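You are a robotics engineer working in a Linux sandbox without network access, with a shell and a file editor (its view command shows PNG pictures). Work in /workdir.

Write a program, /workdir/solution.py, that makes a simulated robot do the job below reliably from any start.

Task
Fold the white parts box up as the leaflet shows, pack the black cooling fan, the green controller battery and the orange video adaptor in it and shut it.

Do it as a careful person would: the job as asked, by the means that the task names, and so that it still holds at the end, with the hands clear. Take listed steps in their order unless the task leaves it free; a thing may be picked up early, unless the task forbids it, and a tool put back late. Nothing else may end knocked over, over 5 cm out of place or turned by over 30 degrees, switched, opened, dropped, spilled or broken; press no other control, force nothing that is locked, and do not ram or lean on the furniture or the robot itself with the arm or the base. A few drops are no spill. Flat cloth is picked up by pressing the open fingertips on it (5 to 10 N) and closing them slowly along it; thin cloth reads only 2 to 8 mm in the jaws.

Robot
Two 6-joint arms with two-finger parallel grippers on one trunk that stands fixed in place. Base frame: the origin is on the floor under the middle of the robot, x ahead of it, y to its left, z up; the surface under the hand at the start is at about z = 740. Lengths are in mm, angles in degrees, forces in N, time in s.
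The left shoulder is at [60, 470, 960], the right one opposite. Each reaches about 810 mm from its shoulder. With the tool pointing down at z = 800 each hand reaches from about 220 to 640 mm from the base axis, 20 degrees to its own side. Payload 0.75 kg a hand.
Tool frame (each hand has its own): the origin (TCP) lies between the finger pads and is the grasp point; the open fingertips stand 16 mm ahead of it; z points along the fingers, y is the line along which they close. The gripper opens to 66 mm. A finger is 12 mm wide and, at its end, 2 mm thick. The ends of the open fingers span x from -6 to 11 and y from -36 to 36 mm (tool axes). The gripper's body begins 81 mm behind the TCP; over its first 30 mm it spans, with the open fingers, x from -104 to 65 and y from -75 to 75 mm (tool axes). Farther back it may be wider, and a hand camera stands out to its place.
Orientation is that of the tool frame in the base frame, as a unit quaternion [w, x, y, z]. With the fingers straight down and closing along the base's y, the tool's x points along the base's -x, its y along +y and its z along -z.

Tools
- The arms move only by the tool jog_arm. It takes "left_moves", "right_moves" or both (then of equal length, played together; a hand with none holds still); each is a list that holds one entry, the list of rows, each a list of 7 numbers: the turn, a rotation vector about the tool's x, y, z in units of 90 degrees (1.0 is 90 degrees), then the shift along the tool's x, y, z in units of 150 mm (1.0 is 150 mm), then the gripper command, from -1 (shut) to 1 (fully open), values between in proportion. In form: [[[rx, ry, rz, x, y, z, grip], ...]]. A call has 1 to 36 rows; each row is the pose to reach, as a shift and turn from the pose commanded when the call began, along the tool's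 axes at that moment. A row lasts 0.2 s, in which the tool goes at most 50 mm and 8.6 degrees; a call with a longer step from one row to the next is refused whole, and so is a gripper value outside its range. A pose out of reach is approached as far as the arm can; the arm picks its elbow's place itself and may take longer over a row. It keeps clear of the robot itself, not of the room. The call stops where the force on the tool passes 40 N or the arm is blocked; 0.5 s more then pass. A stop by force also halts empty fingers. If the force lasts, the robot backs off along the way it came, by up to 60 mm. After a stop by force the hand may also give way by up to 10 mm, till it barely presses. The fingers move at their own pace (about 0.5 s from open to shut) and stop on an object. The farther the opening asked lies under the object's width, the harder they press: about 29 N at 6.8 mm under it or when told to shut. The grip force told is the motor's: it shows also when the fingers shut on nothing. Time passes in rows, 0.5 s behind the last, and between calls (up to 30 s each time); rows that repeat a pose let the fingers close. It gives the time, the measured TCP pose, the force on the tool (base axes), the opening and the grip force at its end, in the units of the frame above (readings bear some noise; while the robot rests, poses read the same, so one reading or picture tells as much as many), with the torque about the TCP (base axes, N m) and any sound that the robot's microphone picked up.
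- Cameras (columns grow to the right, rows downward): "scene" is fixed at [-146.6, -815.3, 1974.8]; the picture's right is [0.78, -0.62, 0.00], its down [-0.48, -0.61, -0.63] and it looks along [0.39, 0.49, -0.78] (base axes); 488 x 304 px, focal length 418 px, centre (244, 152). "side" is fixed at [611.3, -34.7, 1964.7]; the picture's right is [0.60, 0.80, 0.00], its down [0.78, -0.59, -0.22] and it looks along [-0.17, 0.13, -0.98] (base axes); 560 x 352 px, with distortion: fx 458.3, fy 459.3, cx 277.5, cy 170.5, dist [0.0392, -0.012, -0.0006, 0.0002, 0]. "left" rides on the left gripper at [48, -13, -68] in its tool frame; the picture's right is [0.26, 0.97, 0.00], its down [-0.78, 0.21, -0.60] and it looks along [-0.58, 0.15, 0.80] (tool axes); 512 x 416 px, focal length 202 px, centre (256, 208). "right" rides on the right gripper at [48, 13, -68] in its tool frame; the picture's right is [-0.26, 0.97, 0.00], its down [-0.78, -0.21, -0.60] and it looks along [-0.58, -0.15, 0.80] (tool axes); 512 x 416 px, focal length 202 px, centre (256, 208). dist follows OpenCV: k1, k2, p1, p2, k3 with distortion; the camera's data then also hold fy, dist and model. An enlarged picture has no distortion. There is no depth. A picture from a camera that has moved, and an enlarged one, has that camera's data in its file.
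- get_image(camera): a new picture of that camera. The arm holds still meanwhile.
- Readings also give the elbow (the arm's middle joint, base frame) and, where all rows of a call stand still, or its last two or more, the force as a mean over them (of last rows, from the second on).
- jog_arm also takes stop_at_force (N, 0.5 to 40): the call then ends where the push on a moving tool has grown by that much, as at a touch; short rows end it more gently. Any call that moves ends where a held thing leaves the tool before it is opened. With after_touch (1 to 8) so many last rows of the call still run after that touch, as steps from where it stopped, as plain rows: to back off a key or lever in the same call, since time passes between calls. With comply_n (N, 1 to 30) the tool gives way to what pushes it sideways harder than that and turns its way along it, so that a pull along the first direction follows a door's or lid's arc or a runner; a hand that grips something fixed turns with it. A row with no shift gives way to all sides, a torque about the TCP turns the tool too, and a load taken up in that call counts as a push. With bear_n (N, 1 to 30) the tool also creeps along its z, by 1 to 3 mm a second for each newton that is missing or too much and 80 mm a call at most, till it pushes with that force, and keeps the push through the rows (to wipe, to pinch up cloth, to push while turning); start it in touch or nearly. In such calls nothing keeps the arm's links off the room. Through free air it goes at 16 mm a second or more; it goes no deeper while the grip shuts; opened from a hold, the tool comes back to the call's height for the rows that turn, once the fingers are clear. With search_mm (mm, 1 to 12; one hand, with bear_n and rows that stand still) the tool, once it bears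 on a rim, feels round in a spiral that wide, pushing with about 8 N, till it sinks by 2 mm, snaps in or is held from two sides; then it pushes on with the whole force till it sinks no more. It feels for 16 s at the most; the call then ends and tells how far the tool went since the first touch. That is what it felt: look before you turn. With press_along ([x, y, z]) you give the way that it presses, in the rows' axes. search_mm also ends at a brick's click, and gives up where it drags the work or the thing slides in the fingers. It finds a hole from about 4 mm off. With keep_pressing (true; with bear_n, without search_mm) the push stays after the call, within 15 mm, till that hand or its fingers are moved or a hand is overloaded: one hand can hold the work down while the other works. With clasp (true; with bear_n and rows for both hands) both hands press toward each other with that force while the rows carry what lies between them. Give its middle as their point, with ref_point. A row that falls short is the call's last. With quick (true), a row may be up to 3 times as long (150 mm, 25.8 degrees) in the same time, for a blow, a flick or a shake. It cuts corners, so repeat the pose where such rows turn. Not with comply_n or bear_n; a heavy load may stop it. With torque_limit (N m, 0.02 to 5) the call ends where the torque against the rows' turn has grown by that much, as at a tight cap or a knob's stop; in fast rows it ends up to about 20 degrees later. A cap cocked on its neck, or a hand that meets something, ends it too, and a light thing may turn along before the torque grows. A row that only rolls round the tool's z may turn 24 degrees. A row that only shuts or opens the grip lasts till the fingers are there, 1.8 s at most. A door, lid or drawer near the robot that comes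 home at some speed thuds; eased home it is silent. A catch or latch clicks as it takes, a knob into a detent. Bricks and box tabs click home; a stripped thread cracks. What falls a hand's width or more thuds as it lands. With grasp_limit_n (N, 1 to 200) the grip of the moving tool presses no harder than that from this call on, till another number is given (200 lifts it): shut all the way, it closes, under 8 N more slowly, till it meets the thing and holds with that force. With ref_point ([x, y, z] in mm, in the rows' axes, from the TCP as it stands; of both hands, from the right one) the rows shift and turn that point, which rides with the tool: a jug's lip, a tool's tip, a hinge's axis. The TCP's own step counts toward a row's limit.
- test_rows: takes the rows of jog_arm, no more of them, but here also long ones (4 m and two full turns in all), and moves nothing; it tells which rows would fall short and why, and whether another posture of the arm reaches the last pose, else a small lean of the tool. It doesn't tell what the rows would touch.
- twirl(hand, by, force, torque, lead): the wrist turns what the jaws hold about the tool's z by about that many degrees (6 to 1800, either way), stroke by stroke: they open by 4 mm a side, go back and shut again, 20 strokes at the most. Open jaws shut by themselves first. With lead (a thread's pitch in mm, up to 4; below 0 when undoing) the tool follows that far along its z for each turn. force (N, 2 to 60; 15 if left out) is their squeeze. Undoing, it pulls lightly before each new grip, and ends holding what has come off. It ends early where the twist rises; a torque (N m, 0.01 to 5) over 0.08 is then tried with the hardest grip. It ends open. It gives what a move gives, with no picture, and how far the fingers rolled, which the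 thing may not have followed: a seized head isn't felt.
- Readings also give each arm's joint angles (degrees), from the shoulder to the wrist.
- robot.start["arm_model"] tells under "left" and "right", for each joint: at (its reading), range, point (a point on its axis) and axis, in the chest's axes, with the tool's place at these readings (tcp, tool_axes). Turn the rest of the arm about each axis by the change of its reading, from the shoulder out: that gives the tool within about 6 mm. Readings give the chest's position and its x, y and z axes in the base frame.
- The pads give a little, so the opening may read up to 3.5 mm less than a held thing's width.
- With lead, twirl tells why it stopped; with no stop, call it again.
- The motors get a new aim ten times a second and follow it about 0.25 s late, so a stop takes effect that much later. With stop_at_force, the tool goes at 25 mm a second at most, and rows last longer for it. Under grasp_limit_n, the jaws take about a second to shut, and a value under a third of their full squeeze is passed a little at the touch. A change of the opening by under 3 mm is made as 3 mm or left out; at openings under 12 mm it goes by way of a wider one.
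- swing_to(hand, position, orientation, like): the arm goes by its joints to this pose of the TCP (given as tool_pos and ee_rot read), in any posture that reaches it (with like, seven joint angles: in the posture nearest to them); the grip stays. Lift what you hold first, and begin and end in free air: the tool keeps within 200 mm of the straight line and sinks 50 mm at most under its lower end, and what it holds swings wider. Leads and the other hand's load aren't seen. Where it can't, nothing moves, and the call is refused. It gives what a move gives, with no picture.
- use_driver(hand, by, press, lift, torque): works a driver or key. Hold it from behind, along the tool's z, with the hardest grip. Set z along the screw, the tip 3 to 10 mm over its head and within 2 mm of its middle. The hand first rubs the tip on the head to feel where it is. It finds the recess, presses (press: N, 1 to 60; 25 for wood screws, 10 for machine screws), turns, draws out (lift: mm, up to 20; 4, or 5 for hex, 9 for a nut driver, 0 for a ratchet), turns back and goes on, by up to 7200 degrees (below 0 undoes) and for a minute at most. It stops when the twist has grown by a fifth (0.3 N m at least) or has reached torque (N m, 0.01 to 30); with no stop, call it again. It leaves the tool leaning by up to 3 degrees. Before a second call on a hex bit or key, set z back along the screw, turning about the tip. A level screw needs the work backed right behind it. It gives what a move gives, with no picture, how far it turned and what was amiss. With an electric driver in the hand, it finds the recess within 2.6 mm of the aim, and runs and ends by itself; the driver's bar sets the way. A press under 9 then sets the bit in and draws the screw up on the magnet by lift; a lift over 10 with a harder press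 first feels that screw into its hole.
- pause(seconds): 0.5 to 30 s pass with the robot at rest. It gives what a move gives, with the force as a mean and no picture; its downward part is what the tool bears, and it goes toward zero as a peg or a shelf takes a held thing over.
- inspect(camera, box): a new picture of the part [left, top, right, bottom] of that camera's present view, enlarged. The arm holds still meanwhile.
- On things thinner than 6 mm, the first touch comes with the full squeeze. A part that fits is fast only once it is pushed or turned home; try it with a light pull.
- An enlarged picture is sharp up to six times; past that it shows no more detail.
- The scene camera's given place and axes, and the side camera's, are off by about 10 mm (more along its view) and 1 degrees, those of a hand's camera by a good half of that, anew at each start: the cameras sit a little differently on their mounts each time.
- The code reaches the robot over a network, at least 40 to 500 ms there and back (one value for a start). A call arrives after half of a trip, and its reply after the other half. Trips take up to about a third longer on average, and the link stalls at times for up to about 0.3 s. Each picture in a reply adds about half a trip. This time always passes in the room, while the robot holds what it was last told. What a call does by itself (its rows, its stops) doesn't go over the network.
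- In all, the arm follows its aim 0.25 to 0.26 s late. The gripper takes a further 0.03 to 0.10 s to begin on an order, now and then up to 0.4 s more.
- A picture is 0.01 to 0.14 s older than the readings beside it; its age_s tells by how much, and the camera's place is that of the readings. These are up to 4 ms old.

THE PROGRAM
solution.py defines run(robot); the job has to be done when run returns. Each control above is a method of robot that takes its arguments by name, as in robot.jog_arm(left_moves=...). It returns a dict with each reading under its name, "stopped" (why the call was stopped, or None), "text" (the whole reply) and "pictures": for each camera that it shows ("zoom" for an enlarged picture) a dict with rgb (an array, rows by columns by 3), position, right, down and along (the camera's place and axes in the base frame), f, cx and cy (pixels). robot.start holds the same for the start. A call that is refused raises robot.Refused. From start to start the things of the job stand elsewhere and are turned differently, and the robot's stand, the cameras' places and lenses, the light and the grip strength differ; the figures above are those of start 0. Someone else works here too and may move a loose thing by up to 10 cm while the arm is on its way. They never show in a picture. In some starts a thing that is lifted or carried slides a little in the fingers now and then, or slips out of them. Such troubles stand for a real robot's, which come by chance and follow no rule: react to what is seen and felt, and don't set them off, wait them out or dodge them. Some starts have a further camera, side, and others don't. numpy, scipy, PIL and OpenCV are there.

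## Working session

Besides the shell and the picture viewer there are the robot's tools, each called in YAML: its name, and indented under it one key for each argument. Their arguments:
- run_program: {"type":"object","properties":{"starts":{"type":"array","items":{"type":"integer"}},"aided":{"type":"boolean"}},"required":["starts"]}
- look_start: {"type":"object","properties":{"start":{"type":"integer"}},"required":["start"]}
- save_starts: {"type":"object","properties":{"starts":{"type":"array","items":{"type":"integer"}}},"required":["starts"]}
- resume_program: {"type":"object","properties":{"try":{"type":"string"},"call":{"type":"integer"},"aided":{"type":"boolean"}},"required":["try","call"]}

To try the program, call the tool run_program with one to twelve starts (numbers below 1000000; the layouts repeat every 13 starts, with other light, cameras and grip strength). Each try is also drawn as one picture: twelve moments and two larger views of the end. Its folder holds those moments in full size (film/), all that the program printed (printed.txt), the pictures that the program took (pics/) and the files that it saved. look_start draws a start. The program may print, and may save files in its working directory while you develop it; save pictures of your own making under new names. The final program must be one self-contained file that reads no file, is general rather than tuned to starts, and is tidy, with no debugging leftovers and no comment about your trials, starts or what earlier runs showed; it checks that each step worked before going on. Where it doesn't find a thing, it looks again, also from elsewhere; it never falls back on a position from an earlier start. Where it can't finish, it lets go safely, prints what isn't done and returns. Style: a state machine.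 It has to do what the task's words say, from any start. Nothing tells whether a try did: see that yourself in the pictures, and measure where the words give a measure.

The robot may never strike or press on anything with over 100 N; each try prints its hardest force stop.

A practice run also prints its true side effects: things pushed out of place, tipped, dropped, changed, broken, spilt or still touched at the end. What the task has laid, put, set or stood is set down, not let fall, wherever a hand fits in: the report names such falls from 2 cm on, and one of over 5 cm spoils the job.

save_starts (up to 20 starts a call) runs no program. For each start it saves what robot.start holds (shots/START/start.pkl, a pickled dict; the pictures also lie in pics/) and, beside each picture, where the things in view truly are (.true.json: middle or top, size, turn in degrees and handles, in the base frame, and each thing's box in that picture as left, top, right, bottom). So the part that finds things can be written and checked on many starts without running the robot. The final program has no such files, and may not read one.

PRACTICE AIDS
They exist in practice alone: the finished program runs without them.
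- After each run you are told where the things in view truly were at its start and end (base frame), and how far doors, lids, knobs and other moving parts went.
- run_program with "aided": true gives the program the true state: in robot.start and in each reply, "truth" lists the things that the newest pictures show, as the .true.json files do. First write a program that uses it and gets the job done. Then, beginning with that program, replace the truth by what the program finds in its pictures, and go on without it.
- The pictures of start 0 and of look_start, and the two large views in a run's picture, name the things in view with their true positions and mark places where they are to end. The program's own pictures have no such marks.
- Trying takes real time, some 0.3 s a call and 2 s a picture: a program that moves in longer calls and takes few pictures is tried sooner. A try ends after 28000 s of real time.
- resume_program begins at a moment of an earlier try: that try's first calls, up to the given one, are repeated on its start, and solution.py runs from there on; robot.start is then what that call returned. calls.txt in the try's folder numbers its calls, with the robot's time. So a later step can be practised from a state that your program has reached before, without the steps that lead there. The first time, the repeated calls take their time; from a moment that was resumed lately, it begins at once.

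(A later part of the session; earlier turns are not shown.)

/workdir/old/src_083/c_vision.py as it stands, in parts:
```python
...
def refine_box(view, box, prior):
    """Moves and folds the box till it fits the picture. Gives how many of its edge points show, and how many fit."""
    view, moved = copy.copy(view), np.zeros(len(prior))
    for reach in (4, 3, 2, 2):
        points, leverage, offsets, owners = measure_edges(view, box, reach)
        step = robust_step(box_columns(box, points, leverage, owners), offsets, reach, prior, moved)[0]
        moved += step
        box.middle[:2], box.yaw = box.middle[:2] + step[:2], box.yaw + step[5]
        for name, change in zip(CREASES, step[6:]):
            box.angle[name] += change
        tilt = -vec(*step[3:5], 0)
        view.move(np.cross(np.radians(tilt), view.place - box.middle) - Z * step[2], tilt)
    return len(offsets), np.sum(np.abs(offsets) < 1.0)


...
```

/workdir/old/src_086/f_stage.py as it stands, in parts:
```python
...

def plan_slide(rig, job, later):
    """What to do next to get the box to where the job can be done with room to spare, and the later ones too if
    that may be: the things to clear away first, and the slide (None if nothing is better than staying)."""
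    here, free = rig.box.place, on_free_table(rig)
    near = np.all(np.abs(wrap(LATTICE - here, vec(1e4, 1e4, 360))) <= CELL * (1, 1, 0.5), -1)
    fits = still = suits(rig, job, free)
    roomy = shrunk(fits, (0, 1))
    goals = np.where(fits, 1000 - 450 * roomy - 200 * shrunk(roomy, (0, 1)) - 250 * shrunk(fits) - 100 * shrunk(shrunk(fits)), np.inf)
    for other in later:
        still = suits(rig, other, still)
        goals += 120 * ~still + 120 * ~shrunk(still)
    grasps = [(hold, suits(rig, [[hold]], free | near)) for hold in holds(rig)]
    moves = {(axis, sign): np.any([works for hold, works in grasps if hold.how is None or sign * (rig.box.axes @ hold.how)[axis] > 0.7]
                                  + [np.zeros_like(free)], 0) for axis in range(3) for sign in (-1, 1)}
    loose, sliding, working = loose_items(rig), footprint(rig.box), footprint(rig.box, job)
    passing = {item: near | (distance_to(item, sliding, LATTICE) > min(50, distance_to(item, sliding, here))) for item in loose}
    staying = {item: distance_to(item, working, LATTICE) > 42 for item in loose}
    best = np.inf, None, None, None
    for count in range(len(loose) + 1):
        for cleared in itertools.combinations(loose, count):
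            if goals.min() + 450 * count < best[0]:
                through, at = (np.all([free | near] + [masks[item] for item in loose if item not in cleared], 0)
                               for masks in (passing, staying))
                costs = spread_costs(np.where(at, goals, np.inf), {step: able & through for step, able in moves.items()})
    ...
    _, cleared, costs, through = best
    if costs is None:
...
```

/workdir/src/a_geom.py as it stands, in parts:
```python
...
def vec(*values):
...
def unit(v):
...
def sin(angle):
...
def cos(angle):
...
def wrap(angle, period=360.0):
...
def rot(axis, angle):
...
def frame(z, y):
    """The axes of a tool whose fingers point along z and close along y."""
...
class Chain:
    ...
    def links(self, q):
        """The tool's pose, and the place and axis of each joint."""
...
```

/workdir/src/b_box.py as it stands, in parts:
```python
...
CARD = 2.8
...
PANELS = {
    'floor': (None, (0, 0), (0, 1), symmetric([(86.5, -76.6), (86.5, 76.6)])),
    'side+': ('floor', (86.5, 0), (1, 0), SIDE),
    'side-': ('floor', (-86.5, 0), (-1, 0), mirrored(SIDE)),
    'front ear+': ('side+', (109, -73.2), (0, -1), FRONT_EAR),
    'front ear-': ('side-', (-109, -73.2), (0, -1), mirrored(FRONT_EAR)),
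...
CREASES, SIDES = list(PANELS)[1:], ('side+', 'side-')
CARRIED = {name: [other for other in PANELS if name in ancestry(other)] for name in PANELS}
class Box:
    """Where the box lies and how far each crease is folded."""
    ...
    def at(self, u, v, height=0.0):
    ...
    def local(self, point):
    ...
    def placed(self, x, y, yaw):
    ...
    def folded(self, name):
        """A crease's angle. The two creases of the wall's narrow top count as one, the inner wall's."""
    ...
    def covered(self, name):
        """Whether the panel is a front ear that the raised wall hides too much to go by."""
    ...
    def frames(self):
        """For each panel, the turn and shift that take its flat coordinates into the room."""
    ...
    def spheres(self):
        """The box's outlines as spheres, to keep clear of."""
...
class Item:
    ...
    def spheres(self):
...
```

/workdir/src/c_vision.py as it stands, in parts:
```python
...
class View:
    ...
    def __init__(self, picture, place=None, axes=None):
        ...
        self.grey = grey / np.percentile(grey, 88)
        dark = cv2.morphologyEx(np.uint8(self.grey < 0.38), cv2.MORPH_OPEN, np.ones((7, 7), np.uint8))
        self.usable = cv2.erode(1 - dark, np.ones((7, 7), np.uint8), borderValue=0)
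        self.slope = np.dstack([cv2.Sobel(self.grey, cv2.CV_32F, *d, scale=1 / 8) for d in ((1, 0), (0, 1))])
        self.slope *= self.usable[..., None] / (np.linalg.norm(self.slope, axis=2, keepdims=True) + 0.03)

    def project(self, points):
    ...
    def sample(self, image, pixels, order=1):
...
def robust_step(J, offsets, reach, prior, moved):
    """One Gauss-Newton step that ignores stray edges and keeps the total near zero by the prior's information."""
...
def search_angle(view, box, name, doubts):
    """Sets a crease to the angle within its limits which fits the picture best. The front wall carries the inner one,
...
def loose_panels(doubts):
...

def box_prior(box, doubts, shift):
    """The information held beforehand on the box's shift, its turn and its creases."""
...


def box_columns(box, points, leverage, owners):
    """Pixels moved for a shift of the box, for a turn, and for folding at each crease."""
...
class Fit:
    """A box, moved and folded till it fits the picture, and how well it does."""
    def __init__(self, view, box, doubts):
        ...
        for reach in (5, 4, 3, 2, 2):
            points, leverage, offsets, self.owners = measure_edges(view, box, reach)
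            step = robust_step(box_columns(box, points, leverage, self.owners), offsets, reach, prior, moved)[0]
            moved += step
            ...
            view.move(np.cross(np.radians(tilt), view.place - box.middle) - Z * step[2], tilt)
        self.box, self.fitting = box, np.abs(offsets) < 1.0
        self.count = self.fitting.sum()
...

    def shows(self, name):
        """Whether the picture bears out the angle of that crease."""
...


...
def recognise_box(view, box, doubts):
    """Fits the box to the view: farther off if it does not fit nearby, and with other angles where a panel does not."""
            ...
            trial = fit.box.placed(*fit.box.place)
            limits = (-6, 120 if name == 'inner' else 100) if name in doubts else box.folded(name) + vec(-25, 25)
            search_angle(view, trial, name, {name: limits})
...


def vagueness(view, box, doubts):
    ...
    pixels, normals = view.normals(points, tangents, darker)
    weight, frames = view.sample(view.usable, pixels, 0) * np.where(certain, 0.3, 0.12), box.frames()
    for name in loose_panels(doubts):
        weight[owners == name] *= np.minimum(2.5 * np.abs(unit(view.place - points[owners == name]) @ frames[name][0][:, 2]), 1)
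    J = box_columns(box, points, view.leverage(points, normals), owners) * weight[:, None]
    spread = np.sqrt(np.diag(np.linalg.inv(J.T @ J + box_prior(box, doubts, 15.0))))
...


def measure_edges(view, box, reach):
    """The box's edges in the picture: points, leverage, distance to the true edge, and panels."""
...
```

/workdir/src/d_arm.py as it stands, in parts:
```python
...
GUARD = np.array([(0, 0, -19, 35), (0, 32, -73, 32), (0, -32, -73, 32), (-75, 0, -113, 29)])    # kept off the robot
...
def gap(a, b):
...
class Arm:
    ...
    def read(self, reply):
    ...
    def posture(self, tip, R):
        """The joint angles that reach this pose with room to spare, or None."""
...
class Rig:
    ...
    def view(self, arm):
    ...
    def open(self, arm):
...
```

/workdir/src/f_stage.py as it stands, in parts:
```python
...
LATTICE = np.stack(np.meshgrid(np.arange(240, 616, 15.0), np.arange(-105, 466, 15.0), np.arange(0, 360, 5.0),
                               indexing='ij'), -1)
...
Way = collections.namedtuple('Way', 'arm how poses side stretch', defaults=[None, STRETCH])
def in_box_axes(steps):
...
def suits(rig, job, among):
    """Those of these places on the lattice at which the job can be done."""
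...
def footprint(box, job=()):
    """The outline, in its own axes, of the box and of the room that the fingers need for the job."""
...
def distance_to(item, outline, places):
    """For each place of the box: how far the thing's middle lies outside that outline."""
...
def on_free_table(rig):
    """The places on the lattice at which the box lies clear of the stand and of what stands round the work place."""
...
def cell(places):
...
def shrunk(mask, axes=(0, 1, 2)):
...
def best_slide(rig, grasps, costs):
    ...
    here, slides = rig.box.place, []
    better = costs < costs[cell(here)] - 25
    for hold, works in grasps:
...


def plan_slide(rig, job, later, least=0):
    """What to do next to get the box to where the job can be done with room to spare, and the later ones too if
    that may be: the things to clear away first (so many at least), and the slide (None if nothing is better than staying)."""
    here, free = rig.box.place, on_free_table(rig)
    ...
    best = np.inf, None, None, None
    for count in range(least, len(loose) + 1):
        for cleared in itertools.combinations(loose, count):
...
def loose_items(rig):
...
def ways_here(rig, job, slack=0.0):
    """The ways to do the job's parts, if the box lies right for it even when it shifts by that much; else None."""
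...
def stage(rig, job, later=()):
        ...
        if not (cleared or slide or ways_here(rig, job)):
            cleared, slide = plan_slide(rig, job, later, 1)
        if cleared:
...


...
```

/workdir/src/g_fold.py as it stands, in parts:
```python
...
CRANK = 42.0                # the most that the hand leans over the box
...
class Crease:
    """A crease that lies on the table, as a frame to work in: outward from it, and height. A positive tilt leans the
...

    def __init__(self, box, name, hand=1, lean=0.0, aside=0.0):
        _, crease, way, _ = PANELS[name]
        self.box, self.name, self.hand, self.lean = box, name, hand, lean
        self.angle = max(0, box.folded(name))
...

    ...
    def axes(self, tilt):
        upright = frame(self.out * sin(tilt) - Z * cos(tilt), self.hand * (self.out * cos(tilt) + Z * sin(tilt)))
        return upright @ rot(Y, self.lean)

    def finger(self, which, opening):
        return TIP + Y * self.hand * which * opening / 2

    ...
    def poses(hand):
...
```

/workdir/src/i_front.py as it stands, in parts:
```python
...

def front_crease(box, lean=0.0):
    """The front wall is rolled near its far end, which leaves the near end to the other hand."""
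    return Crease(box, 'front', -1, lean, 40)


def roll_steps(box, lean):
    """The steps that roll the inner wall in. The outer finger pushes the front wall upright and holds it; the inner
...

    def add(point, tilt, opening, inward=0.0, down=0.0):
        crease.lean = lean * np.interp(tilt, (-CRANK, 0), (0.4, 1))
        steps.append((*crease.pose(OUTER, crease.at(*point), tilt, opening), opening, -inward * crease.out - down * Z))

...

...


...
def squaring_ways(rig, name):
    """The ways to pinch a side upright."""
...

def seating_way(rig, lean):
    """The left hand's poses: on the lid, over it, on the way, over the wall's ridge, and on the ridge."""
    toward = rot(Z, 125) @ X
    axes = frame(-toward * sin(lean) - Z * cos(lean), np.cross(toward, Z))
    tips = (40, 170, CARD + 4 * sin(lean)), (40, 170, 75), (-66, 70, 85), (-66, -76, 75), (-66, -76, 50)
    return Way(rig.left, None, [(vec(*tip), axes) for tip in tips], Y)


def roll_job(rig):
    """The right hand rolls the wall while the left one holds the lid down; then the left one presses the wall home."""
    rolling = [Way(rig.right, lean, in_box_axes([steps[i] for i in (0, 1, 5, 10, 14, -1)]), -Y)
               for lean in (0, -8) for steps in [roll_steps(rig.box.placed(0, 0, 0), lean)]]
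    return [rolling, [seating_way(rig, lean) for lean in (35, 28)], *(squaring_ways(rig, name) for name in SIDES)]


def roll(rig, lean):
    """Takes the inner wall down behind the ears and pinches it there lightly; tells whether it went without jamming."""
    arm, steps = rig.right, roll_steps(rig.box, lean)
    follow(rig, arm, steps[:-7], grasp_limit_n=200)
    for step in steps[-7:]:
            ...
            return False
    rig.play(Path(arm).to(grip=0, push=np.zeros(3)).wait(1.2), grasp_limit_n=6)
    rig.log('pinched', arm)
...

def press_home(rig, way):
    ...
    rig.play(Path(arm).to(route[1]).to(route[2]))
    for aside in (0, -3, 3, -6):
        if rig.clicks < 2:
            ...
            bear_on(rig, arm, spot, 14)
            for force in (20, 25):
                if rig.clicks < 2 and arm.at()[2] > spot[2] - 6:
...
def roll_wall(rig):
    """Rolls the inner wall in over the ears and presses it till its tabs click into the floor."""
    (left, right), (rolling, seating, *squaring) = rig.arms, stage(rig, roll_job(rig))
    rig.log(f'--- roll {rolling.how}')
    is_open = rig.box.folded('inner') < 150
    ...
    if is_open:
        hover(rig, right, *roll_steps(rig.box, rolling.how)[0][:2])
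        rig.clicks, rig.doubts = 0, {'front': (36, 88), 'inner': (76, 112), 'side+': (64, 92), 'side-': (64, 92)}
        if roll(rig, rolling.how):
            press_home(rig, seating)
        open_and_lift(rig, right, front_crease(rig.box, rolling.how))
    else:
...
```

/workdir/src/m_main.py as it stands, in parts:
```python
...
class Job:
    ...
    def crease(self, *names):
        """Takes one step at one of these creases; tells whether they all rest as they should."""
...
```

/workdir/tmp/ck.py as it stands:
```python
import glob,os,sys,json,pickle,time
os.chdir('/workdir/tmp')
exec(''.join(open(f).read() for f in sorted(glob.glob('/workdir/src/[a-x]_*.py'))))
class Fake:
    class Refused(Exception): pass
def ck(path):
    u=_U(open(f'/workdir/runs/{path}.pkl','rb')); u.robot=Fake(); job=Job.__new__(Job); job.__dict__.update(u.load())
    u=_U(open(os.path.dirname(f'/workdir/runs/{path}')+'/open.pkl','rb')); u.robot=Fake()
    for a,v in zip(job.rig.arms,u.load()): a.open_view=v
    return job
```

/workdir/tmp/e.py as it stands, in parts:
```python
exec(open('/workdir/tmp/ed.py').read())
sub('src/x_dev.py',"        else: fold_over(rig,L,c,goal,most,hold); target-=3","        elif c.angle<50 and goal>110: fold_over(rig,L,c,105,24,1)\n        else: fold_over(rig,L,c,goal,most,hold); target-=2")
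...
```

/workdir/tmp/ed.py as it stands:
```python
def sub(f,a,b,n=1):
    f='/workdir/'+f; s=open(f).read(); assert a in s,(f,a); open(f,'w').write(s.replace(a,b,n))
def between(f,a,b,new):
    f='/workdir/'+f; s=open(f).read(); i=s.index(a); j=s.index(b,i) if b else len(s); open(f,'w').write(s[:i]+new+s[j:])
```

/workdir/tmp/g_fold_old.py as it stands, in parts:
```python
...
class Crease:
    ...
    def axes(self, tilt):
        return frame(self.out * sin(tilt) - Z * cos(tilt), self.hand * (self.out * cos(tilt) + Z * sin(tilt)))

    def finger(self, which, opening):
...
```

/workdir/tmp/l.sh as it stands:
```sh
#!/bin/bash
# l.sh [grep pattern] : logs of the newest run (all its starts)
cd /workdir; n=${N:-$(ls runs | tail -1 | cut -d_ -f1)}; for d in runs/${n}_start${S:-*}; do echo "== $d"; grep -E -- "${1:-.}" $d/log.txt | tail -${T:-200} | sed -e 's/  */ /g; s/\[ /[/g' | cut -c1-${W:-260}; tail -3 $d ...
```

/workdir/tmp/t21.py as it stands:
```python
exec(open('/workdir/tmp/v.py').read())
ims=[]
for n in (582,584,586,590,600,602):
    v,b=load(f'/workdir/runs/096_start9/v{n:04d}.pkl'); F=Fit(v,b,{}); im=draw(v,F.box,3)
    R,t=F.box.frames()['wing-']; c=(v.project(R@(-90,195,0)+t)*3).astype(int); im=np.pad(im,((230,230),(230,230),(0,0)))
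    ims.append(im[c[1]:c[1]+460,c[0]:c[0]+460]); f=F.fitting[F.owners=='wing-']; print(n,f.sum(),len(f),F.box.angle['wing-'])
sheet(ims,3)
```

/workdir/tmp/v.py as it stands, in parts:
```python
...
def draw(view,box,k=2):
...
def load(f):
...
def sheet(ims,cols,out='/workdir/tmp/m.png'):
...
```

```bash
cd /workdir; cat > tmp/e1.py <<'E'
exec(open('/workdir/tmp/ed.py').read())
between('src/b_box.py',"WING = ","SLOT = ","WING = [(81.7, 127), (91, 130.7), (100, 138.8), (111, 153), (118.8, 169), (118.8, 244), (81.7, 257.3)]\n")
sub('src/f_stage.py',"better = costs < costs[cell(here)] - 25","better = costs < costs[cell(here)]")
sub('src/f_stage.py',"def plan_slide(rig, job, later, least=0):","def plan_slide(rig, job, later):")
sub('src/f_stage.py',"the things to clear away first (so many at least), and","the things to clear away first, and")
sub('src/f_stage.py',"range(least, len(loose) + 1)","range(len(loose) + 1)")
sub('src/f_stage.py',"cleared, slide = plan_slide(rig, job, later, 1)","cleared = [item for item in loose_items(rig) if distance_to(item, footprint(rig.box), rig.box.place) < 55]")
E
python3 tmp/e1.py; OMP_NUM_THREADS=1 python3 tmp/t22.py; OMP_NUM_THREADS=1 python3 tmp/t21.py;  OMP_NUM_THREADS=1 python3 tmp/t14.py '096_start9' | cut -c1-170 | tail -12
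```

```text
floor (86,75)-1.2
lid (82,259)+0.8
582 29 35 31.906818678712323
584 24 28 32.49450648396423
586 27 33 31.911265380013152
590 43 51 31.854796224536955
600 37 40 13.268949726296809
602 40 40 13.047996973697972
start9/v0490 ok 271 0.90 [-0. -0.] 0 {} unseen ['side+']
start9/v0590 OFF 588 0.88 [ 0. -0.] 0 {'wing-': (32, 51)} unseen []
start9/v0602 OFF 396 0.84 [ 1. -1.] 0 {'wing-': (13, 86)} unseen []
start9/v0725 OFF 335 0.72 [ 1. -2.] 0 {'wing-': (13, 86)} unseen []
start9/v0849 OFF 407 0.77 [ 0. -2.] 0 {'wing-': (13, 96)} unseen []
start9/v0976 OFF 406 0.73 [ 1. -1.] 0 {'wing-': (13, 96)} unseen []
start9/v0978 OFF 494 0.78 [ 1. -1.] 0 {'wing-': (13, 95)} unseen []
21 40.712172508239746 [0.76 0.79 0.83 0.84] 0.9333333333333333
```

```bash
cd /workdir; cat > tmp/t14.py <<'E'
exec(open('/workdir/tmp/v.py').read())
import os
exec(os.environ.get('X',''))
def one(f):
    d=pickle.load(open(f,'rb'))
    if 'guess' not in d or not d['search'][0]: return None
    v,t=load(f); g=Box(*d['guess'][0]); g.angle=dict(d['guess'][1]); doubts=d['doubts']
    F=recognise_box(v,g,doubts); b=F.box
    dd=t.local(b.middle)[:2]; dy=wrap(b.yaw-t.yaw); da={n:b.folded(n)-t.folded(n) for n in CREASES if n!='top' and not t.covered(n) and not ('ear' in n and t.angle[n]<0)}
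    off=np.linalg.norm(dd)>5 or abs(dy)>2.5 or max(map(abs,da.values()))>7
    ns=[n for n in doubts if not F.shows(n)]
    m=f"{f[14:-4]} {'OFF' if off else 'ok'} {F.count} {F.share:.2f} {dd.round()} {round(dy)} { {n:(round(t.folded(n)),round(x)) for n,x in da.items() if abs(x)>7} } {ns}" if off or F.share<0.7 or ns else None
    return off,F.share,not ns,m
if __name__=='__main__':
    from multiprocessing import Pool
    t0=time.time(); fs=[f for p in sys.argv[1:] for f in sorted(glob.glob(f'/workdir/runs/{p}/v*.pkl'))]
    with Pool(2) as p: R=[r for r in p.map(one,fs,4) if r]
    for r in R:
        if r[3] and (r[0] or os.environ.get('V')): print(r[3])
    ok=[r for r in R if not r[0]]
    print(len(R),'off',len(R)-len(ok),time.time()-t0,np.percentile([r[1] for r in ok],[0,5,25,50]),np.mean([r[2] for r in ok]))
E
python3 - <<'E'
exec(open('/workdir/tmp/ed.py').read())
between('src/c_vision.py',"    for name in CREASES * 2:","    if doubts.get('front'",'''    for name in CREASES * 2:
        worked = name != 'top' and box.folded(name) > 8 and not fit.shows(name)
        if (worked or name in doubts) and not fit.box.covered(name) and fit.share > 0.35:
            trial = fit.box.placed(*fit.box.place)
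            limits = (-6, 120 if name == 'inner' else 100) if name in doubts or 'wing' in name else box.folded(name) + vec(-25, 25)
            search_angle(view, trial, name, {name: limits})
            if abs(trial.folded(name) - fit.box.folded(name)) > 3:
                trial = Fit(view, trial, [name, *doubts])
                if trial.shows(name) and trial.score > fit.score + 20 and trial.count > fit.count + 6:
                    fit = trial
''')
E
OMP_NUM_THREADS=1 python3 tmp/t14.py '094_*' '09[56]_*' | cut -c1-150
```

```text
094_start0/v0072 OFF 375 0.75 [ 2. -0.] 0 {'side-': (26, 31)} ['side-']
094_start0/v0158 OFF 81 0.16 [-18.  -2.] 11 {'side-': (83, -15), 'front ear-': (18, -20)} ['side-', 'front ear-']
094_start10/v0107 OFF 450 0.84 [1. 2.] 0 {'side-': (24, 21)} []
094_start3/v0318 OFF 505 0.79 [-2.  0.] 0 {'front': (10, -10)} []
094_start3/v0324 OFF 405 0.83 [-2.  1.] 0 {'front': (10, -8), 'inner': (92, 8)} []
094_start4/v0086 OFF 329 0.82 [-1.  1.] 0 {'side-': (27, 40)} []
094_start4/v0090 OFF 362 0.68 [-1.  1.] 0 {'side-': (27, 41)} []
094_start4/v0092 OFF 431 0.78 [-1.  1.] 0 {'side-': (27, 48)} []
094_start4/v0322 OFF 416 0.89 [ 3. -0.] 1 {'inner': (78, -8)} []
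094_start7/v0091 OFF 441 0.82 [1. 1.] 0 {'side-': (23, 42)} ['side-']
094_start7/v0144 OFF 424 0.81 [0. 0.] 0 {'side+': (28, 47)} ['side+']
094_start7/v0146 OFF 443 0.86 [-2. -0.] 0 {'side+': (28, 11)} []
096_start9/v0602 OFF 396 0.84 [ 1. -1.] 0 {'wing-': (13, 86)} []
096_start9/v0725 OFF 335 0.72 [ 1. -2.] 0 {'wing-': (13, 86)} []
096_start9/v0849 OFF 407 0.77 [ 0. -2.] 0 {'wing-': (13, 96)} []
096_start9/v0976 OFF 406 0.73 [ 1. -1.] 0 {'wing-': (13, 96)} []
257 off 16 219.07462334632874 [0.69 0.78 0.84 0.88] 0.9585062240663901
```

```bash
cd /workdir; N=094 S=4 W=150 T=999 tmp/l.sh | grep -v -E "A inside|STATE|planned|level" | sed -n '/#8[0-9] /,/#105 /p' | head -14; cat > tmp/t21.py <<'E'
exec(open('/workdir/tmp/v.py').read())
ims=[]
for f,name in (('094_start4/v0086','side-'),('094_start10/v0107','side-'),('096_start9/v0602','wing-')):
    f=f'/workdir/runs/{f}.pkl'; d=pickle.load(open(f,'rb')); v,b=load(f); g=Box(*d['guess'][0]); g.angle=dict(d['guess'][1])
    for F in (Fit(v,b,d['doubts']),recognise_box(v,g,d['doubts'])):
        im=draw(v,F.box,2); R,t=F.box.frames()[name]; c=(v.project(R@(*PANELS[name][1],0)+t)*2).astype(int); im=np.pad(im,((230,230),(230,230),(0,0)))
        ims.append(im[c[1]:c[1]+460,c[0]:c[0]+460]); m=F.fitting[np.isin(F.owners,CARRIED[name])]; print(m.sum(),len(m),F.box.angle[name],F.count,F.score,d['doubts'])
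sheet(ims[::2]+ims[1::2],3)
E
OMP_NUM_THREADS=1 python3 tmp/t21.py
```

```text
181s #82 closed: [404, 219, 741] 179 | l e[0.3 -0. -0.3] F[-3 2 18] w61.3 g8.8
187s #83 cranked: [398, 219, 741] 180 side-=27 | l e[-18.3 1.4 -19.2] F[1 0 7] w0.0 g0.1
190s #84 released: [393, 219, 741] -180 | l e[-0.4 -0.1 0.3] F[1 -1 -6] w65.9 g0.1
194s see #86 n315 0.78 d[-0.6 1. ] 0.3 side-=27+40 WRONG
198s see #88 hov n130 0.52 d[-0.8 -0.4] 0.3 REJECTED []
201s see #90 n354 0.68 d[-0.7 0.6] 0.2 side-=27+41 REJECTED []
206s see #92 n429 0.77 d[-0.7 0.8] 0.2 side-=27+48 WRONG
209s #93 --- side- left 1 at 75: [393, 219, 741] -180 
212s #95 nudged: [392, 218, 741] -180 side-=20 | l e[0.1 0.9 -0.4] F[11 -7 -5] w55.1 g0.1
220s #98 folded: [384, 219, 741] -179 side-=13 | l e[-1.8 1.6 -1.3] F[7 -2 20] w19.7 g0.0
226s #100 released: [381, 220, 741] -179 | l e[-0.2 -1.5 -0.1] F[1 -1 -5] w65.9 g0.1
230s see #102 n465 0.95 d[-0.4 0.6] 0.2 side-=13-3 
238s see #104 hov n176 0.95 d[-0.5 1.3] 0.2 
238s #104 --- side- left 1 at 10: [381, 220, 741] -179 
53 66 26.468163206187835 260 499 {'side-': (0, 76)}
128 184 66.7793894481999 329 587 {'side-': (0, 76)}
44 55 23.982431675034103 362 701 {'side-': (0, 76)}
138 205 45.11566765443121 450 816 {'side-': (0, 76)}
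40 40 12.79366762797691 359 665 {'wing-': (np.float64(63.40695925798232), 103.68)}
73 101 99.69591516926451 396 714 {'wing-': (np.float64(63.40695925798232), 103.68)}
```

View /workdir/tmp/m.png

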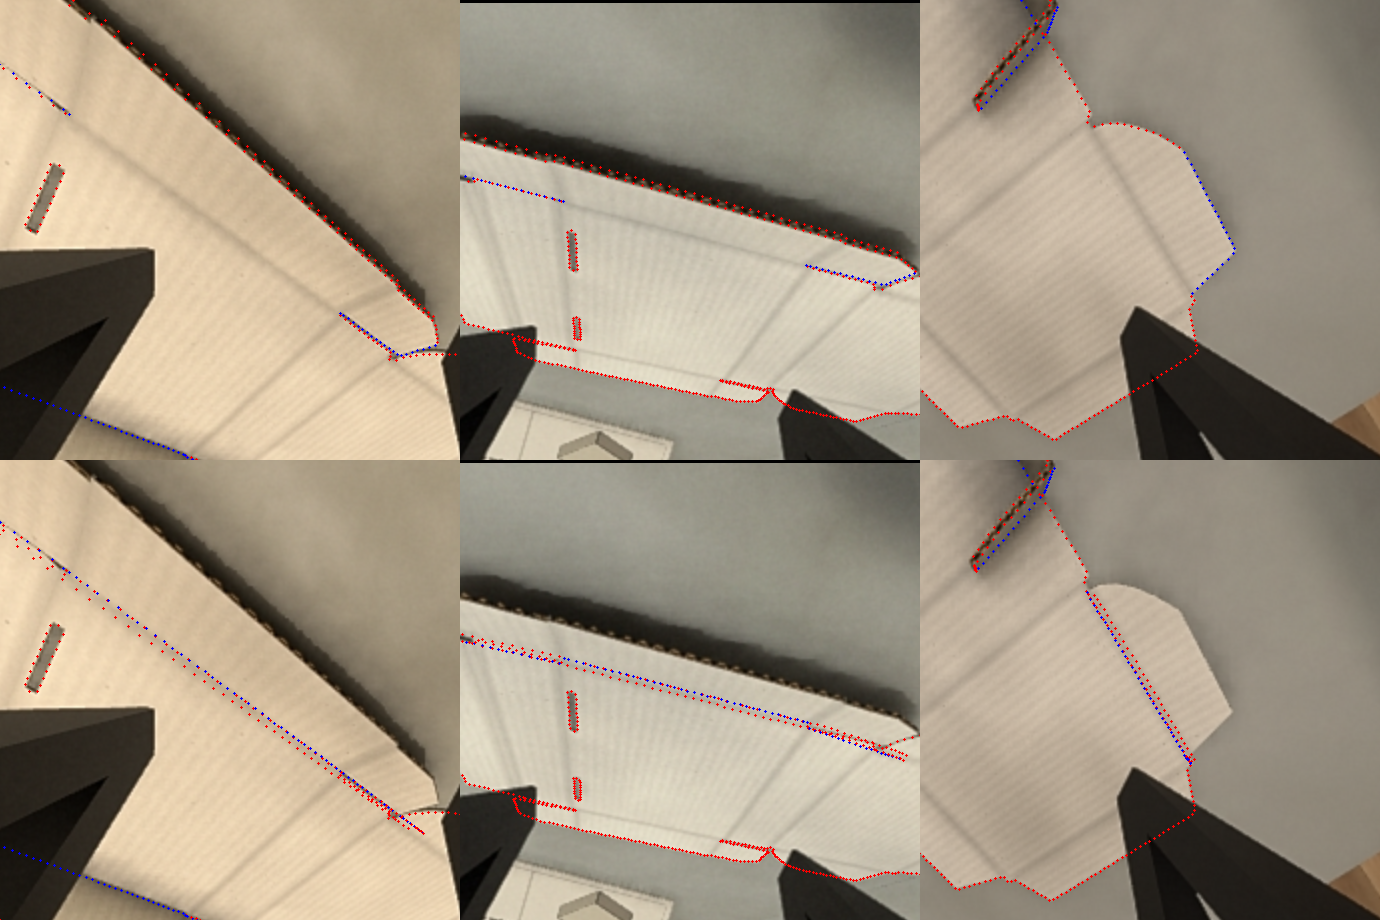

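```bash
cd /workdir; python3 - <<'E'
exec(open('/workdir/tmp/ed.py').read())
between('src/c_vision.py',"        dark = cv2.morphologyEx","        self.slope = np.dstack",'''        dark = cv2.morphologyEx(np.uint8(self.grey < 0.38), cv2.MORPH_OPEN, np.ones((7, 7), np.uint8))
        patches = cv2.connectedComponents(dark)[1]
        bulky = np.isin(patches, patches[cv2.erode(dark, np.ones((19, 19), np.uint8), borderValue=0) > 0])
        self.usable = cv2.erode(np.uint8(~bulky), np.ones((7, 7), np.uint8), borderValue=0)
''')
sub('src/c_vision.py',"points, leverage, offsets, self.owners = measure_edges(view, box, reach)\n            step = robust_step(box_columns(box, points, leverage, self.owners)","points, leverage, offsets, owners = measure_edges(view, box, reach)\n            step = robust_step(box_columns(box, points, leverage, owners)")
between('src/c_vision.py',"        self.box, self.fitting = box","    def shows",'''        telling = facing(view, box, points, owners, doubts) > 0.2
        self.box, self.fitting, self.owners = box, np.abs(offsets[telling]) < 1.0, owners[telling]
        self.count = self.fitting.sum()
        self.share, self.score = self.count / max(telling.sum(), 1), 3 * self.count - telling.sum()

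''')
sub('src/c_vision.py',"def box_prior(",'''def facing(view, box, points, owners, doubts):
    """For the points on panels that are in doubt, how squarely these face the camera; 1 for the others. Seen edge on,
    a panel looks much like its crease."""
    squareness, frames = np.ones(len(points)), box.frames()
    for name in loose_panels(doubts):
        squareness[owners == name] = np.abs(unit(view.place - points[owners == name]) @ frames[name][0][:, 2])
    return squareness


def box_prior(''')
between('src/c_vision.py',"    weight, frames = view.sample(view.usable","    J = box_columns(box, points, view.lev",'''    weight = view.sample(view.usable, pixels, 0) * np.where(certain, 0.3, 0.12)
    weight *= np.minimum(2.5 * facing(view, box, points, owners, doubts), 1)
''')
sub('src/c_vision.py',"if name in doubts or 'wing' in name else","if name in doubts else")
E
V=1 OMP_NUM_THREADS=1 python3 tmp/t14.py '094_*' '09[56]_*' | cut -c1-150
```

```text
094_start0/v0040 ok 203 0.91 [-0. -0.] 0 {} ['side+']
094_start0/v0085 ok 269 0.88 [ 2. -1.] 1 {} ['side-']
094_start0/v0158 OFF 68 0.18 [-18.  -2.] 11 {'side-': (83, -15), 'front ear-': (18, -20)} ['side-', 'front ear-']
094_start0/v0160 ok 256 0.89 [ 1. -1.] 0 {} ['front ear-']
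094_start0/v0225 ok 432 0.71 [ 1. -1.] 0 {} ['inner']
094_start10/v0118 ok 242 0.90 [1. 1.] 0 {} ['side-']
094_start10/v0151 ok 312 0.79 [ 1. -0.] 0 {} ['side-']
094_start10/v0173 ok 300 0.90 [2. 2.] 0 {} ['side+']
094_start10/v0206 ok 342 0.88 [0. 1.] 0 {} ['back ear-']
094_start11/v0142 ok 406 0.79 [1. 1.] 0 {} ['side-']
094_start11/v0153 ok 251 0.91 [-0.  1.] -1 {} ['side-']
094_start2/v0192 OFF 329 0.68 [-3.  1.] -1 {'side-': (77, -26)} ['side-']
094_start2/v0225 ok 472 0.92 [-0.  1.] -1 {} ['front ear+']
094_start3/v0115 ok 213 0.96 [-0. -1.] 0 {} ['side+']
094_start3/v0130 ok 233 0.86 [ 0. -0.] 0 {} ['side+']
094_start3/v0182 ok 313 0.87 [0. 1.] 0 {} ['side-']
094_start3/v0202 ok 363 0.78 [-1.  1.] 0 {} ['back ear-']
094_start3/v0318 OFF 511 0.79 [-2.  0.] 0 {'front': (10, -7)} []
094_start3/v0322 ok 411 0.69 [-1.  1.] 0 {} []
094_start3/v0324 OFF 417 0.83 [-1.  1.] 0 {'front': (10, -8), 'inner': (92, 8)} []
094_start4/v0057 ok 242 0.99 [-1.  0.] 0 {} ['side+']
094_start4/v0068 OFF 340 0.70 [-0. -0.] 0 {'side+': (81, 10)} ['side+']
094_start4/v0090 OFF 362 0.68 [-1.  1.] 0 {'side-': (27, 41)} []
094_start4/v0092 OFF 411 0.73 [-0.  1.] 0 {'side-': (27, 47)} []
094_start4/v0195 ok 411 0.87 [-0. -0.] 1 {} ['front ear+']
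094_start4/v0197 ok 422 0.84 [-1. -0.] 1 {} ['front ear+']
094_start4/v0322 OFF 429 0.87 [ 3. -0.] 1 {'inner': (78, -8)} []
094_start6/v0145 ok 358 0.80 [1. 1.] 1 {} ['side-']
094_start6/v0162 ok 424 0.80 [-1.  2.] 0 {} ['side-']
094_start6/v0175 ok 401 0.80 [-0.  1.] 0 {} ['side+']
094_start6/v0207 ok 365 0.81 [-0.  0.] 0 {} ['side-', 'back ear-']
094_start6/v0217 ok 493 0.89 [0. 1.] 0 {} ['back ear-']
094_start7/v0104 ok 321 0.98 [-1. -0.] 0 {} ['side-']
094_start7/v0146 OFF 443 0.86 [-2. -0.] 0 {'side+': (28, 11)} []
094_start7/v0160 ok 257 0.91 [1. 0.] 0 {} ['side+']
094_start7/v0197 ok 420 0.93 [1. 0.] 0 {} ['back ear-']
095_start9/v0420 ok 292 0.67 [-1. -0.] 0 {} []
095_start9/v0434 ok 260 0.70 [ 0. -0.] 0 {} []
096_start9/v0490 ok 277 0.90 [-0. -0.] 0 {} ['side+']
096_start9/v0571 ok 390 0.83 [ 1. -0.] -1 {} ['side-']
096_start9/v0590 OFF 543 0.82 [ 1. -0.] -1 {'wing-': (32, 32)} []
096_start9/v0725 OFF 345 0.73 [ 1. -2.] 0 {'wing-': (13, 86)} []
096_start9/v0849 OFF 418 0.77 [ 0. -2.] 0 {'wing-': (13, 96)} []
096_start9/v0976 OFF 424 0.73 [ 1. -1.] 0 {'wing-': (13, 96)} []
096_start9/v0978 OFF 494 0.78 [ 1. -1.] 0 {'wing-': (13, 95)} []
257 off 14 245.9290087223053 [0.67 0.77 0.84 0.88] 0.8847736625514403
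```

```bash
cd /workdir; python3 - <<'E'
exec(open('/workdir/tmp/ed.py').read())
sub('src/c_vision.py',"limits = (-6, 120 if name == 'inner' else 100) if name in doubts else box.folded(name) + vec(-25, 25)","limits = (-6, max(100, box.folded(name) + 25))")
sub('src/c_vision.py',"trial.count > fit.count + 6:","(name in doubts or trial.share > fit.share + 0.04):")
E
OMP_NUM_THREADS=1 python3 tmp/t14.py '094_*' '09[56]_*' | cut -c1-150
```

```text
094_start0/v0158 OFF 68 0.18 [-18.  -2.] 11 {'side-': (83, -15), 'front ear-': (18, -20)} ['side-', 'front ear-']
094_start2/v0192 OFF 329 0.68 [-3.  1.] -1 {'side-': (77, -26)} ['side-']
094_start3/v0318 OFF 511 0.79 [-2.  0.] 0 {'front': (10, -7)} []
094_start3/v0324 OFF 417 0.83 [-1.  1.] 0 {'front': (10, -8), 'inner': (92, 8)} []
094_start4/v0068 OFF 340 0.70 [-0. -0.] 0 {'side+': (81, 10)} ['side+']
094_start4/v0090 OFF 362 0.68 [-1.  1.] 0 {'side-': (27, 41)} []
094_start4/v0092 OFF 411 0.73 [-0.  1.] 0 {'side-': (27, 47)} []
094_start4/v0322 OFF 429 0.87 [ 3. -0.] 1 {'inner': (78, -8)} []
094_start7/v0146 OFF 443 0.86 [-2. -0.] 0 {'side+': (28, 11)} []
096_start9/v0725 OFF 345 0.73 [ 1. -2.] 0 {'wing-': (13, 86)} []
096_start9/v0976 OFF 424 0.73 [ 1. -1.] 0 {'wing-': (13, 96)} []
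257 off 11 347.29313945770264 [0.67 0.77 0.84 0.88] 0.8861788617886179
```

```bash
cd /workdir; cat > tmp/t23.py <<'E'
exec(open('/workdir/tmp/ck.py').read())
job=ck('095_start9/job0430'); rig=job.rig; L,R=rig.arms
def G(a,q,ch=None):
    p,Rr,j,_=(ch or a.true).links(q); return np.vstack([np.c_[GUARD[:,:3]@Rr.T+p,GUARD[:,3]],[(*(p-Rr[:,2]*d),r) for d,r in((130,38),(170,36))],a.spheres(q)[-8:]])
for place in ((388,-14,-14),(393,-20,-14),(360,45,-10)):
  box=rig.box.placed(*place)
  for lean in (0,-8):
    st=roll_steps(box,lean)[-1]; qr=R.posture(st[0],st[1])
    if qr is None: continue
    print(place,lean,'right z',st[1][:,2]@box.axes,'x',st[1][:,0]@box.axes)
    for ll in (35,28):
      s=''
      for tip,axes in seating_way(rig,ll).poses[2:]:
        ql=L.posture(box.at(*tip),box.axes@axes)
        if ql is None: s+=' -'; continue
        for chn in (0,1):
            a,b=G(L,ql,L.chain if chn else None),G(R,qr,R.chain if chn else None); d=np.linalg.norm(a[:,None,:3]-b[:,:3],axis=2)-a[:,None,3]-b[:,3]; s+=f' {d.min():.0f}{tuple(map(int,np.unravel_index(d.argmin(),d.shape)))}'
        s+=f' real {gap(L.spheres(ql,0),R.spheres(qr,9)):.0f} |'
      print('  ',ll,s)
print(np.round(seating_way(rig,35).poses[-1][1],2))
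E
OMP_NUM_THREADS=1 python3 tmp/t23.py
```

```text
(388, -14, -14) 0 right z [ 0. -0. -1.] x [-1. -0.  0.]
   35  105(0, 1) 103(0, 1) real 116 | 47(3, 12) 36(3, 12) real 30 | 49(1, 1) 37(3, 5) real 28 |
   28  101(0, 1) 98(0, 1) real 101 | 34(3, 12) 22(3, 12) real 27 | 40(3, 5) 27(3, 5) real 22 |
(388, -14, -14) -8 right z [ 0.1 -0.  -1. ] x [-1.  -0.  -0.1]
   35  96(0, 1) 94(0, 1) real 102 | 21(3, 12) 11(3, 12) real 17 | 23(3, 5) 12(3, 5) real 18 |
   28  90(3, 13) 90(0, 1) real 84 | 8(3, 12) -4(3, 12) real 6 | 14(3, 5) 2(3, 5) real 12 |
(393, -20, -14) 0 right z [ 0. -0. -1.] x [-1. -0.  0.]
   35  105(0, 1) 103(0, 1) real 116 | 47(3, 12) 36(3, 12) real 30 | 49(1, 1) 37(3, 5) real 28 |
   28  101(0, 1) 98(0, 1) real 101 | 34(3, 12) 22(3, 12) real 27 | 40(3, 5) 27(3, 5) real 22 |
(393, -20, -14) -8 right z [ 0.1 -0.  -1. ] x [-1.  -0.  -0.1]
   35  96(0, 1) 94(0, 1) real 102 | 21(3, 12) 10(3, 12) real 17 | 23(3, 5) 12(3, 5) real 18 |
   28  90(3, 13) 90(0, 1) real 84 | 8(3, 12) -5(3, 12) real 5 | 14(3, 5) 2(3, 5) real 12 |
(360, 45, -10) 0 right z [ 0. -0. -1.] x [-1.  0. -0.]
   35  105(0, 1) 103(0, 1) real 116 | 47(3, 12) 36(3, 12) real 30 | 49(1, 1) 37(3, 5) real 28 |
   28  101(0, 1) 98(0, 1) real 101 | 34(3, 12) 22(3, 12) real 27 | 40(3, 5) 27(3, 5) real 22 |
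(360, 45, -10) -8 right z [ 0.1 -0.  -1. ] x [-1.  -0.  -0.1]
   35  96(0, 1) 94(0, 1) real 102 | 21(3, 12) 11(3, 12) real 17 | 23(3, 5) 11(3, 5) real 18 |
   28  90(3, 13) 90(0, 1) real 84 | 7(3, 12) -5(3, 12) real 5 | 14(3, 5) 1(3, 5) real 12 |
[[-0.5  0.8  0.3]
 [ 0.7  0.6 -0.5]
 [-0.6  0.  -0.8]]
```

```bash
cd /workdir; cat > tmp/t24.py <<'E'
exec(open('/workdir/tmp/ck.py').read())
job=ck('095_start9/job0430'); rig=job.rig; L,R=rig.arms; rig.far_limit=620
print([w.how if i==0 else [np.array_equal(w.poses[0][1],x.poses[0][1]) for x in roll_job(rig)[1]] for i,w in enumerate(ways_here(rig,roll_job(rig),3)[:2])])
def G(a,q,ch=None):
    p,Rr,j,_=(ch or a.true).links(q); return np.vstack([np.c_[GUARD[:,:3]@Rr.T+p,GUARD[:,3]],[(*(p-Rr[:,2]*d),r) for d,r in((130,38),(170,36))],a.spheres(q)[-8:]])
def front_crease(box,lean=0.0): return Crease(box,'front',-1,lean,50)
free=on_free_table(rig)
def way(t,lean,roll,u=-70):
    toward=rot(Z,t)@X; axes=frame(-toward*sin(lean)-Z*cos(lean),np.cross(toward,Z))@rot(Z,roll)
    tips=(40,170,CARD+4*sin(lean)),(40,170,75),(u,70,85),(u,-76,75),(u,-76,50)
    return Way(L,None,[(vec(*tip),axes) for tip in tips],Y)
rolls={l:suits(rig,[[Way(R,l,in_box_axes([s[i] for i in (0,1,5,10,14,-1)]),-Y)]],free) for l in (0,-8,8) for s in [roll_steps(rig.box.placed(0,0,0),l)]}
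print({l:m.sum() for l,m in rolls.items()})
for t,lean,roll in itertools.product((110,125,140,155),(28,35,42),(0,90,180,270)):
    w=way(t,lean,roll); s=''
    for l in (0,-8):
        m=suits(rig,[[w]],rolls[l])
        if shrunk(m).sum()<3: continue
        P=LATTICE[shrunk(m)]; P[:,2]=wrap(P[:,2]); pl=P[np.linalg.norm(P-P.mean(0),axis=1).argmin()]; box=rig.box.placed(*pl); st=roll_steps(box,l)[-1]; qr=R.posture(*st[:2])
        g=min(gap(G(L,L.posture(box.at(*tip),box.axes@ax),L.chain),G(R,qr,R.chain)) for tip,ax in w.poses[3:])
        s+=f' | {l}: n{shrunk(m).sum()} {pl} gap {g:.0f}'
    if s: print(t,lean,roll,s)
E
OMP_NUM_THREADS=1 python3 tmp/t24.py
```

```text
[0, [False, True]]
{0: np.int64(371), -8: np.int64(427), 8: np.int64(320)}
110 28 0  | 0: n66 [390. -15. -10.] gap 29 | -8: n71 [390. -15. -10.] gap 6
110 28 180  | 0: n40 [390. -15. -15.] gap 43 | -8: n32 [405. -15. -15.] gap 26
110 28 270  | 0: n84 [375. -15. -10.] gap 38 | -8: n86 [375. -15. -10.] gap 24
110 35 0  | 0: n48 [405. -30. -15.] gap 43 | -8: n54 [405. -30. -10.] gap 16
110 35 180  | 0: n43 [390. -30. -15.] gap 46 | -8: n43 [405. -30. -10.] gap 33
110 35 270  | 0: n62 [390. -30. -15.] gap 49 | -8: n55 [405. -30. -10.] gap 30
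110 42 0  | 0: n28 [405. -30. -15.] gap 46 | -8: n30 [420. -30. -15.] gap 32
110 42 180  | 0: n26 [405. -30. -15.] gap 50 | -8: n27 [420. -30. -15.] gap 38
110 42 270  | 0: n27 [405. -30. -15.] gap 51 | -8: n26 [420. -30. -15.] gap 37
125 28 0  | 0: n41 [390. -30. -15.] gap 35 | -8: n40 [405. -15. -15.] gap 8
125 28 90  | 0: n19 [405. -45. -15.] gap 56 | -8: n24 [420. -30. -15.] gap 34
125 28 270  | 0: n49 [390. -30. -15.] gap 51 | -8: n41 [405. -15. -15.] gap 29
125 35 0  | 0: n16 [420. -30. -20.] gap 51 | -8: n12 [435. -45. -15.] gap 20
125 35 180  | 0: n3 [420. -15. -20.] gap 63
125 35 270  | 0: n15 [420. -30. -20.] gap 58 | -8: n11 [435. -30. -15.] gap 37
140 28 0  | 0: n19 [405. -30. -20.] gap 38 | -8: n18 [420. -30. -15.] gap 7
140 28 90  | 0: n19 [405. -30. -20.] gap 59 | -8: n17 [420. -30. -15.] gap 37
140 28 270  | 0: n21 [405. -30. -20.] gap 56 | -8: n18 [420. -30. -15.] gap 34
155 28 0  | 0: n11 [420. -30. -20.] gap 37 | -8: n9 [420. -30. -15.] gap 8
155 28 90  | 0: n10 [420. -30. -20.] gap 61 | -8: n7 [420. -30. -15.] gap 39
155 28 270  | 0: n11 [420. -30. -20.] gap 59 | -8: n8 [435. -30. -15.] gap 37
```

```bash
cd /workdir; cat > tmp/e1.py <<'E'
exec(open('/workdir/tmp/ed.py').read())
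sub('src/g_fold.py',"hand=1, lean=0.0, aside=0.0):","hand=1, aside=0.0):")
sub('src/g_fold.py',"self.box, self.name, self.hand, self.lean = box, name, hand, lean","self.box, self.name, self.hand = box, name, hand")
between('src/g_fold.py',"        upright = frame(self.out","\n    def finger","        return frame(self.out * sin(tilt) - Z * cos(tilt), self.hand * (self.out * cos(tilt) + Z * sin(tilt)))\n")
f='src/i_front.py'
sub(f,"def front_crease(box, lean=0.0):","def front_crease(box):")
sub(f,"Crease(box, 'front', -1, lean, 40)","Crease(box, 'front', -1, 48)")
sub(f,"def roll_steps(box, lean):","def roll_steps(box):")
sub(f,"        crease.lean = lean * np.interp(tilt, (-CRANK, 0), (0.4, 1))\n","")
between(f,"def seating_way","def roll(",'''def seating_way(rig, lean):
    """The left hand's poses: on the lid, over it, on the way, over the wall's ridge, and on the ridge."""
    toward = rot(Z, 112) @ X
    axes = frame(-toward * sin(lean) - Z * cos(lean), toward) @ rot(Z, ROLL)
    tips = (40, 170, CARD + 2 * sin(lean)), (40, 170, 75), (-68, 70, 85), (-68, -77.5, 75), (-68, -77.5, 50)
    return Way(rig.left, None, [(vec(*tip), axes) for tip in tips], Y)


def roll_job(rig):
    """The right hand rolls the wall while the left one holds the lid down; then the left one presses the wall home."""
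    steps = roll_steps(rig.box.placed(0, 0, 0))
    rolling = Way(rig.right, None, in_box_axes([steps[i] for i in (0, 1, 5, 10, 14, -1)]), -Y)
    return [[rolling], [seating_way(rig, lean) for lean in (35, 31)], *(squaring_ways(rig, name) for name in SIDES)]


''')
sub(f,"def roll(rig, lean):","def roll(rig):")
sub(f,"roll_steps(rig.box, lean)\n","roll_steps(rig.box)\n")
sub(f,"grasp_limit_n=6)","grasp_limit_n=4)")
sub(f,"for aside in (0, -3, 3, -6):","for aside in (0, -3.5, 3.5, -6):")
sub(f,"for force in (20, 25):","for force in (20, 25, 29):")
sub(f,"(rolling, seating, *squaring)","(_, seating, *squaring)")
sub(f,"f'--- roll {rolling.how}'","'--- roll'")
sub(f,"roll_steps(rig.box, rolling.how)","roll_steps(rig.box)")
sub(f,"roll(rig, rolling.how)","roll(rig)")
sub(f,"front_crease(rig.box, rolling.how)","front_crease(rig.box)")
E
python3 tmp/e1.py; python3 - <<'E'
exec(open('/workdir/src/a_geom.py').read())
t=rot(Z,112)@X; lean=35
A=frame(-t*sin(lean)-Z*cos(lean),np.cross(t,Z))@rot(Z,270); print(A.round(2)); print(frame(-t*sin(lean)-Z*cos(lean),t).round(2))
E
```

```text
[[-0.93 -0.31  0.21]
 [-0.37  0.76 -0.53]
 [ 0.   -0.57 -0.82]]
[[-0.93 -0.31  0.21]
 [-0.37  0.76 -0.53]
 [-0.   -0.57 -0.82]]
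```

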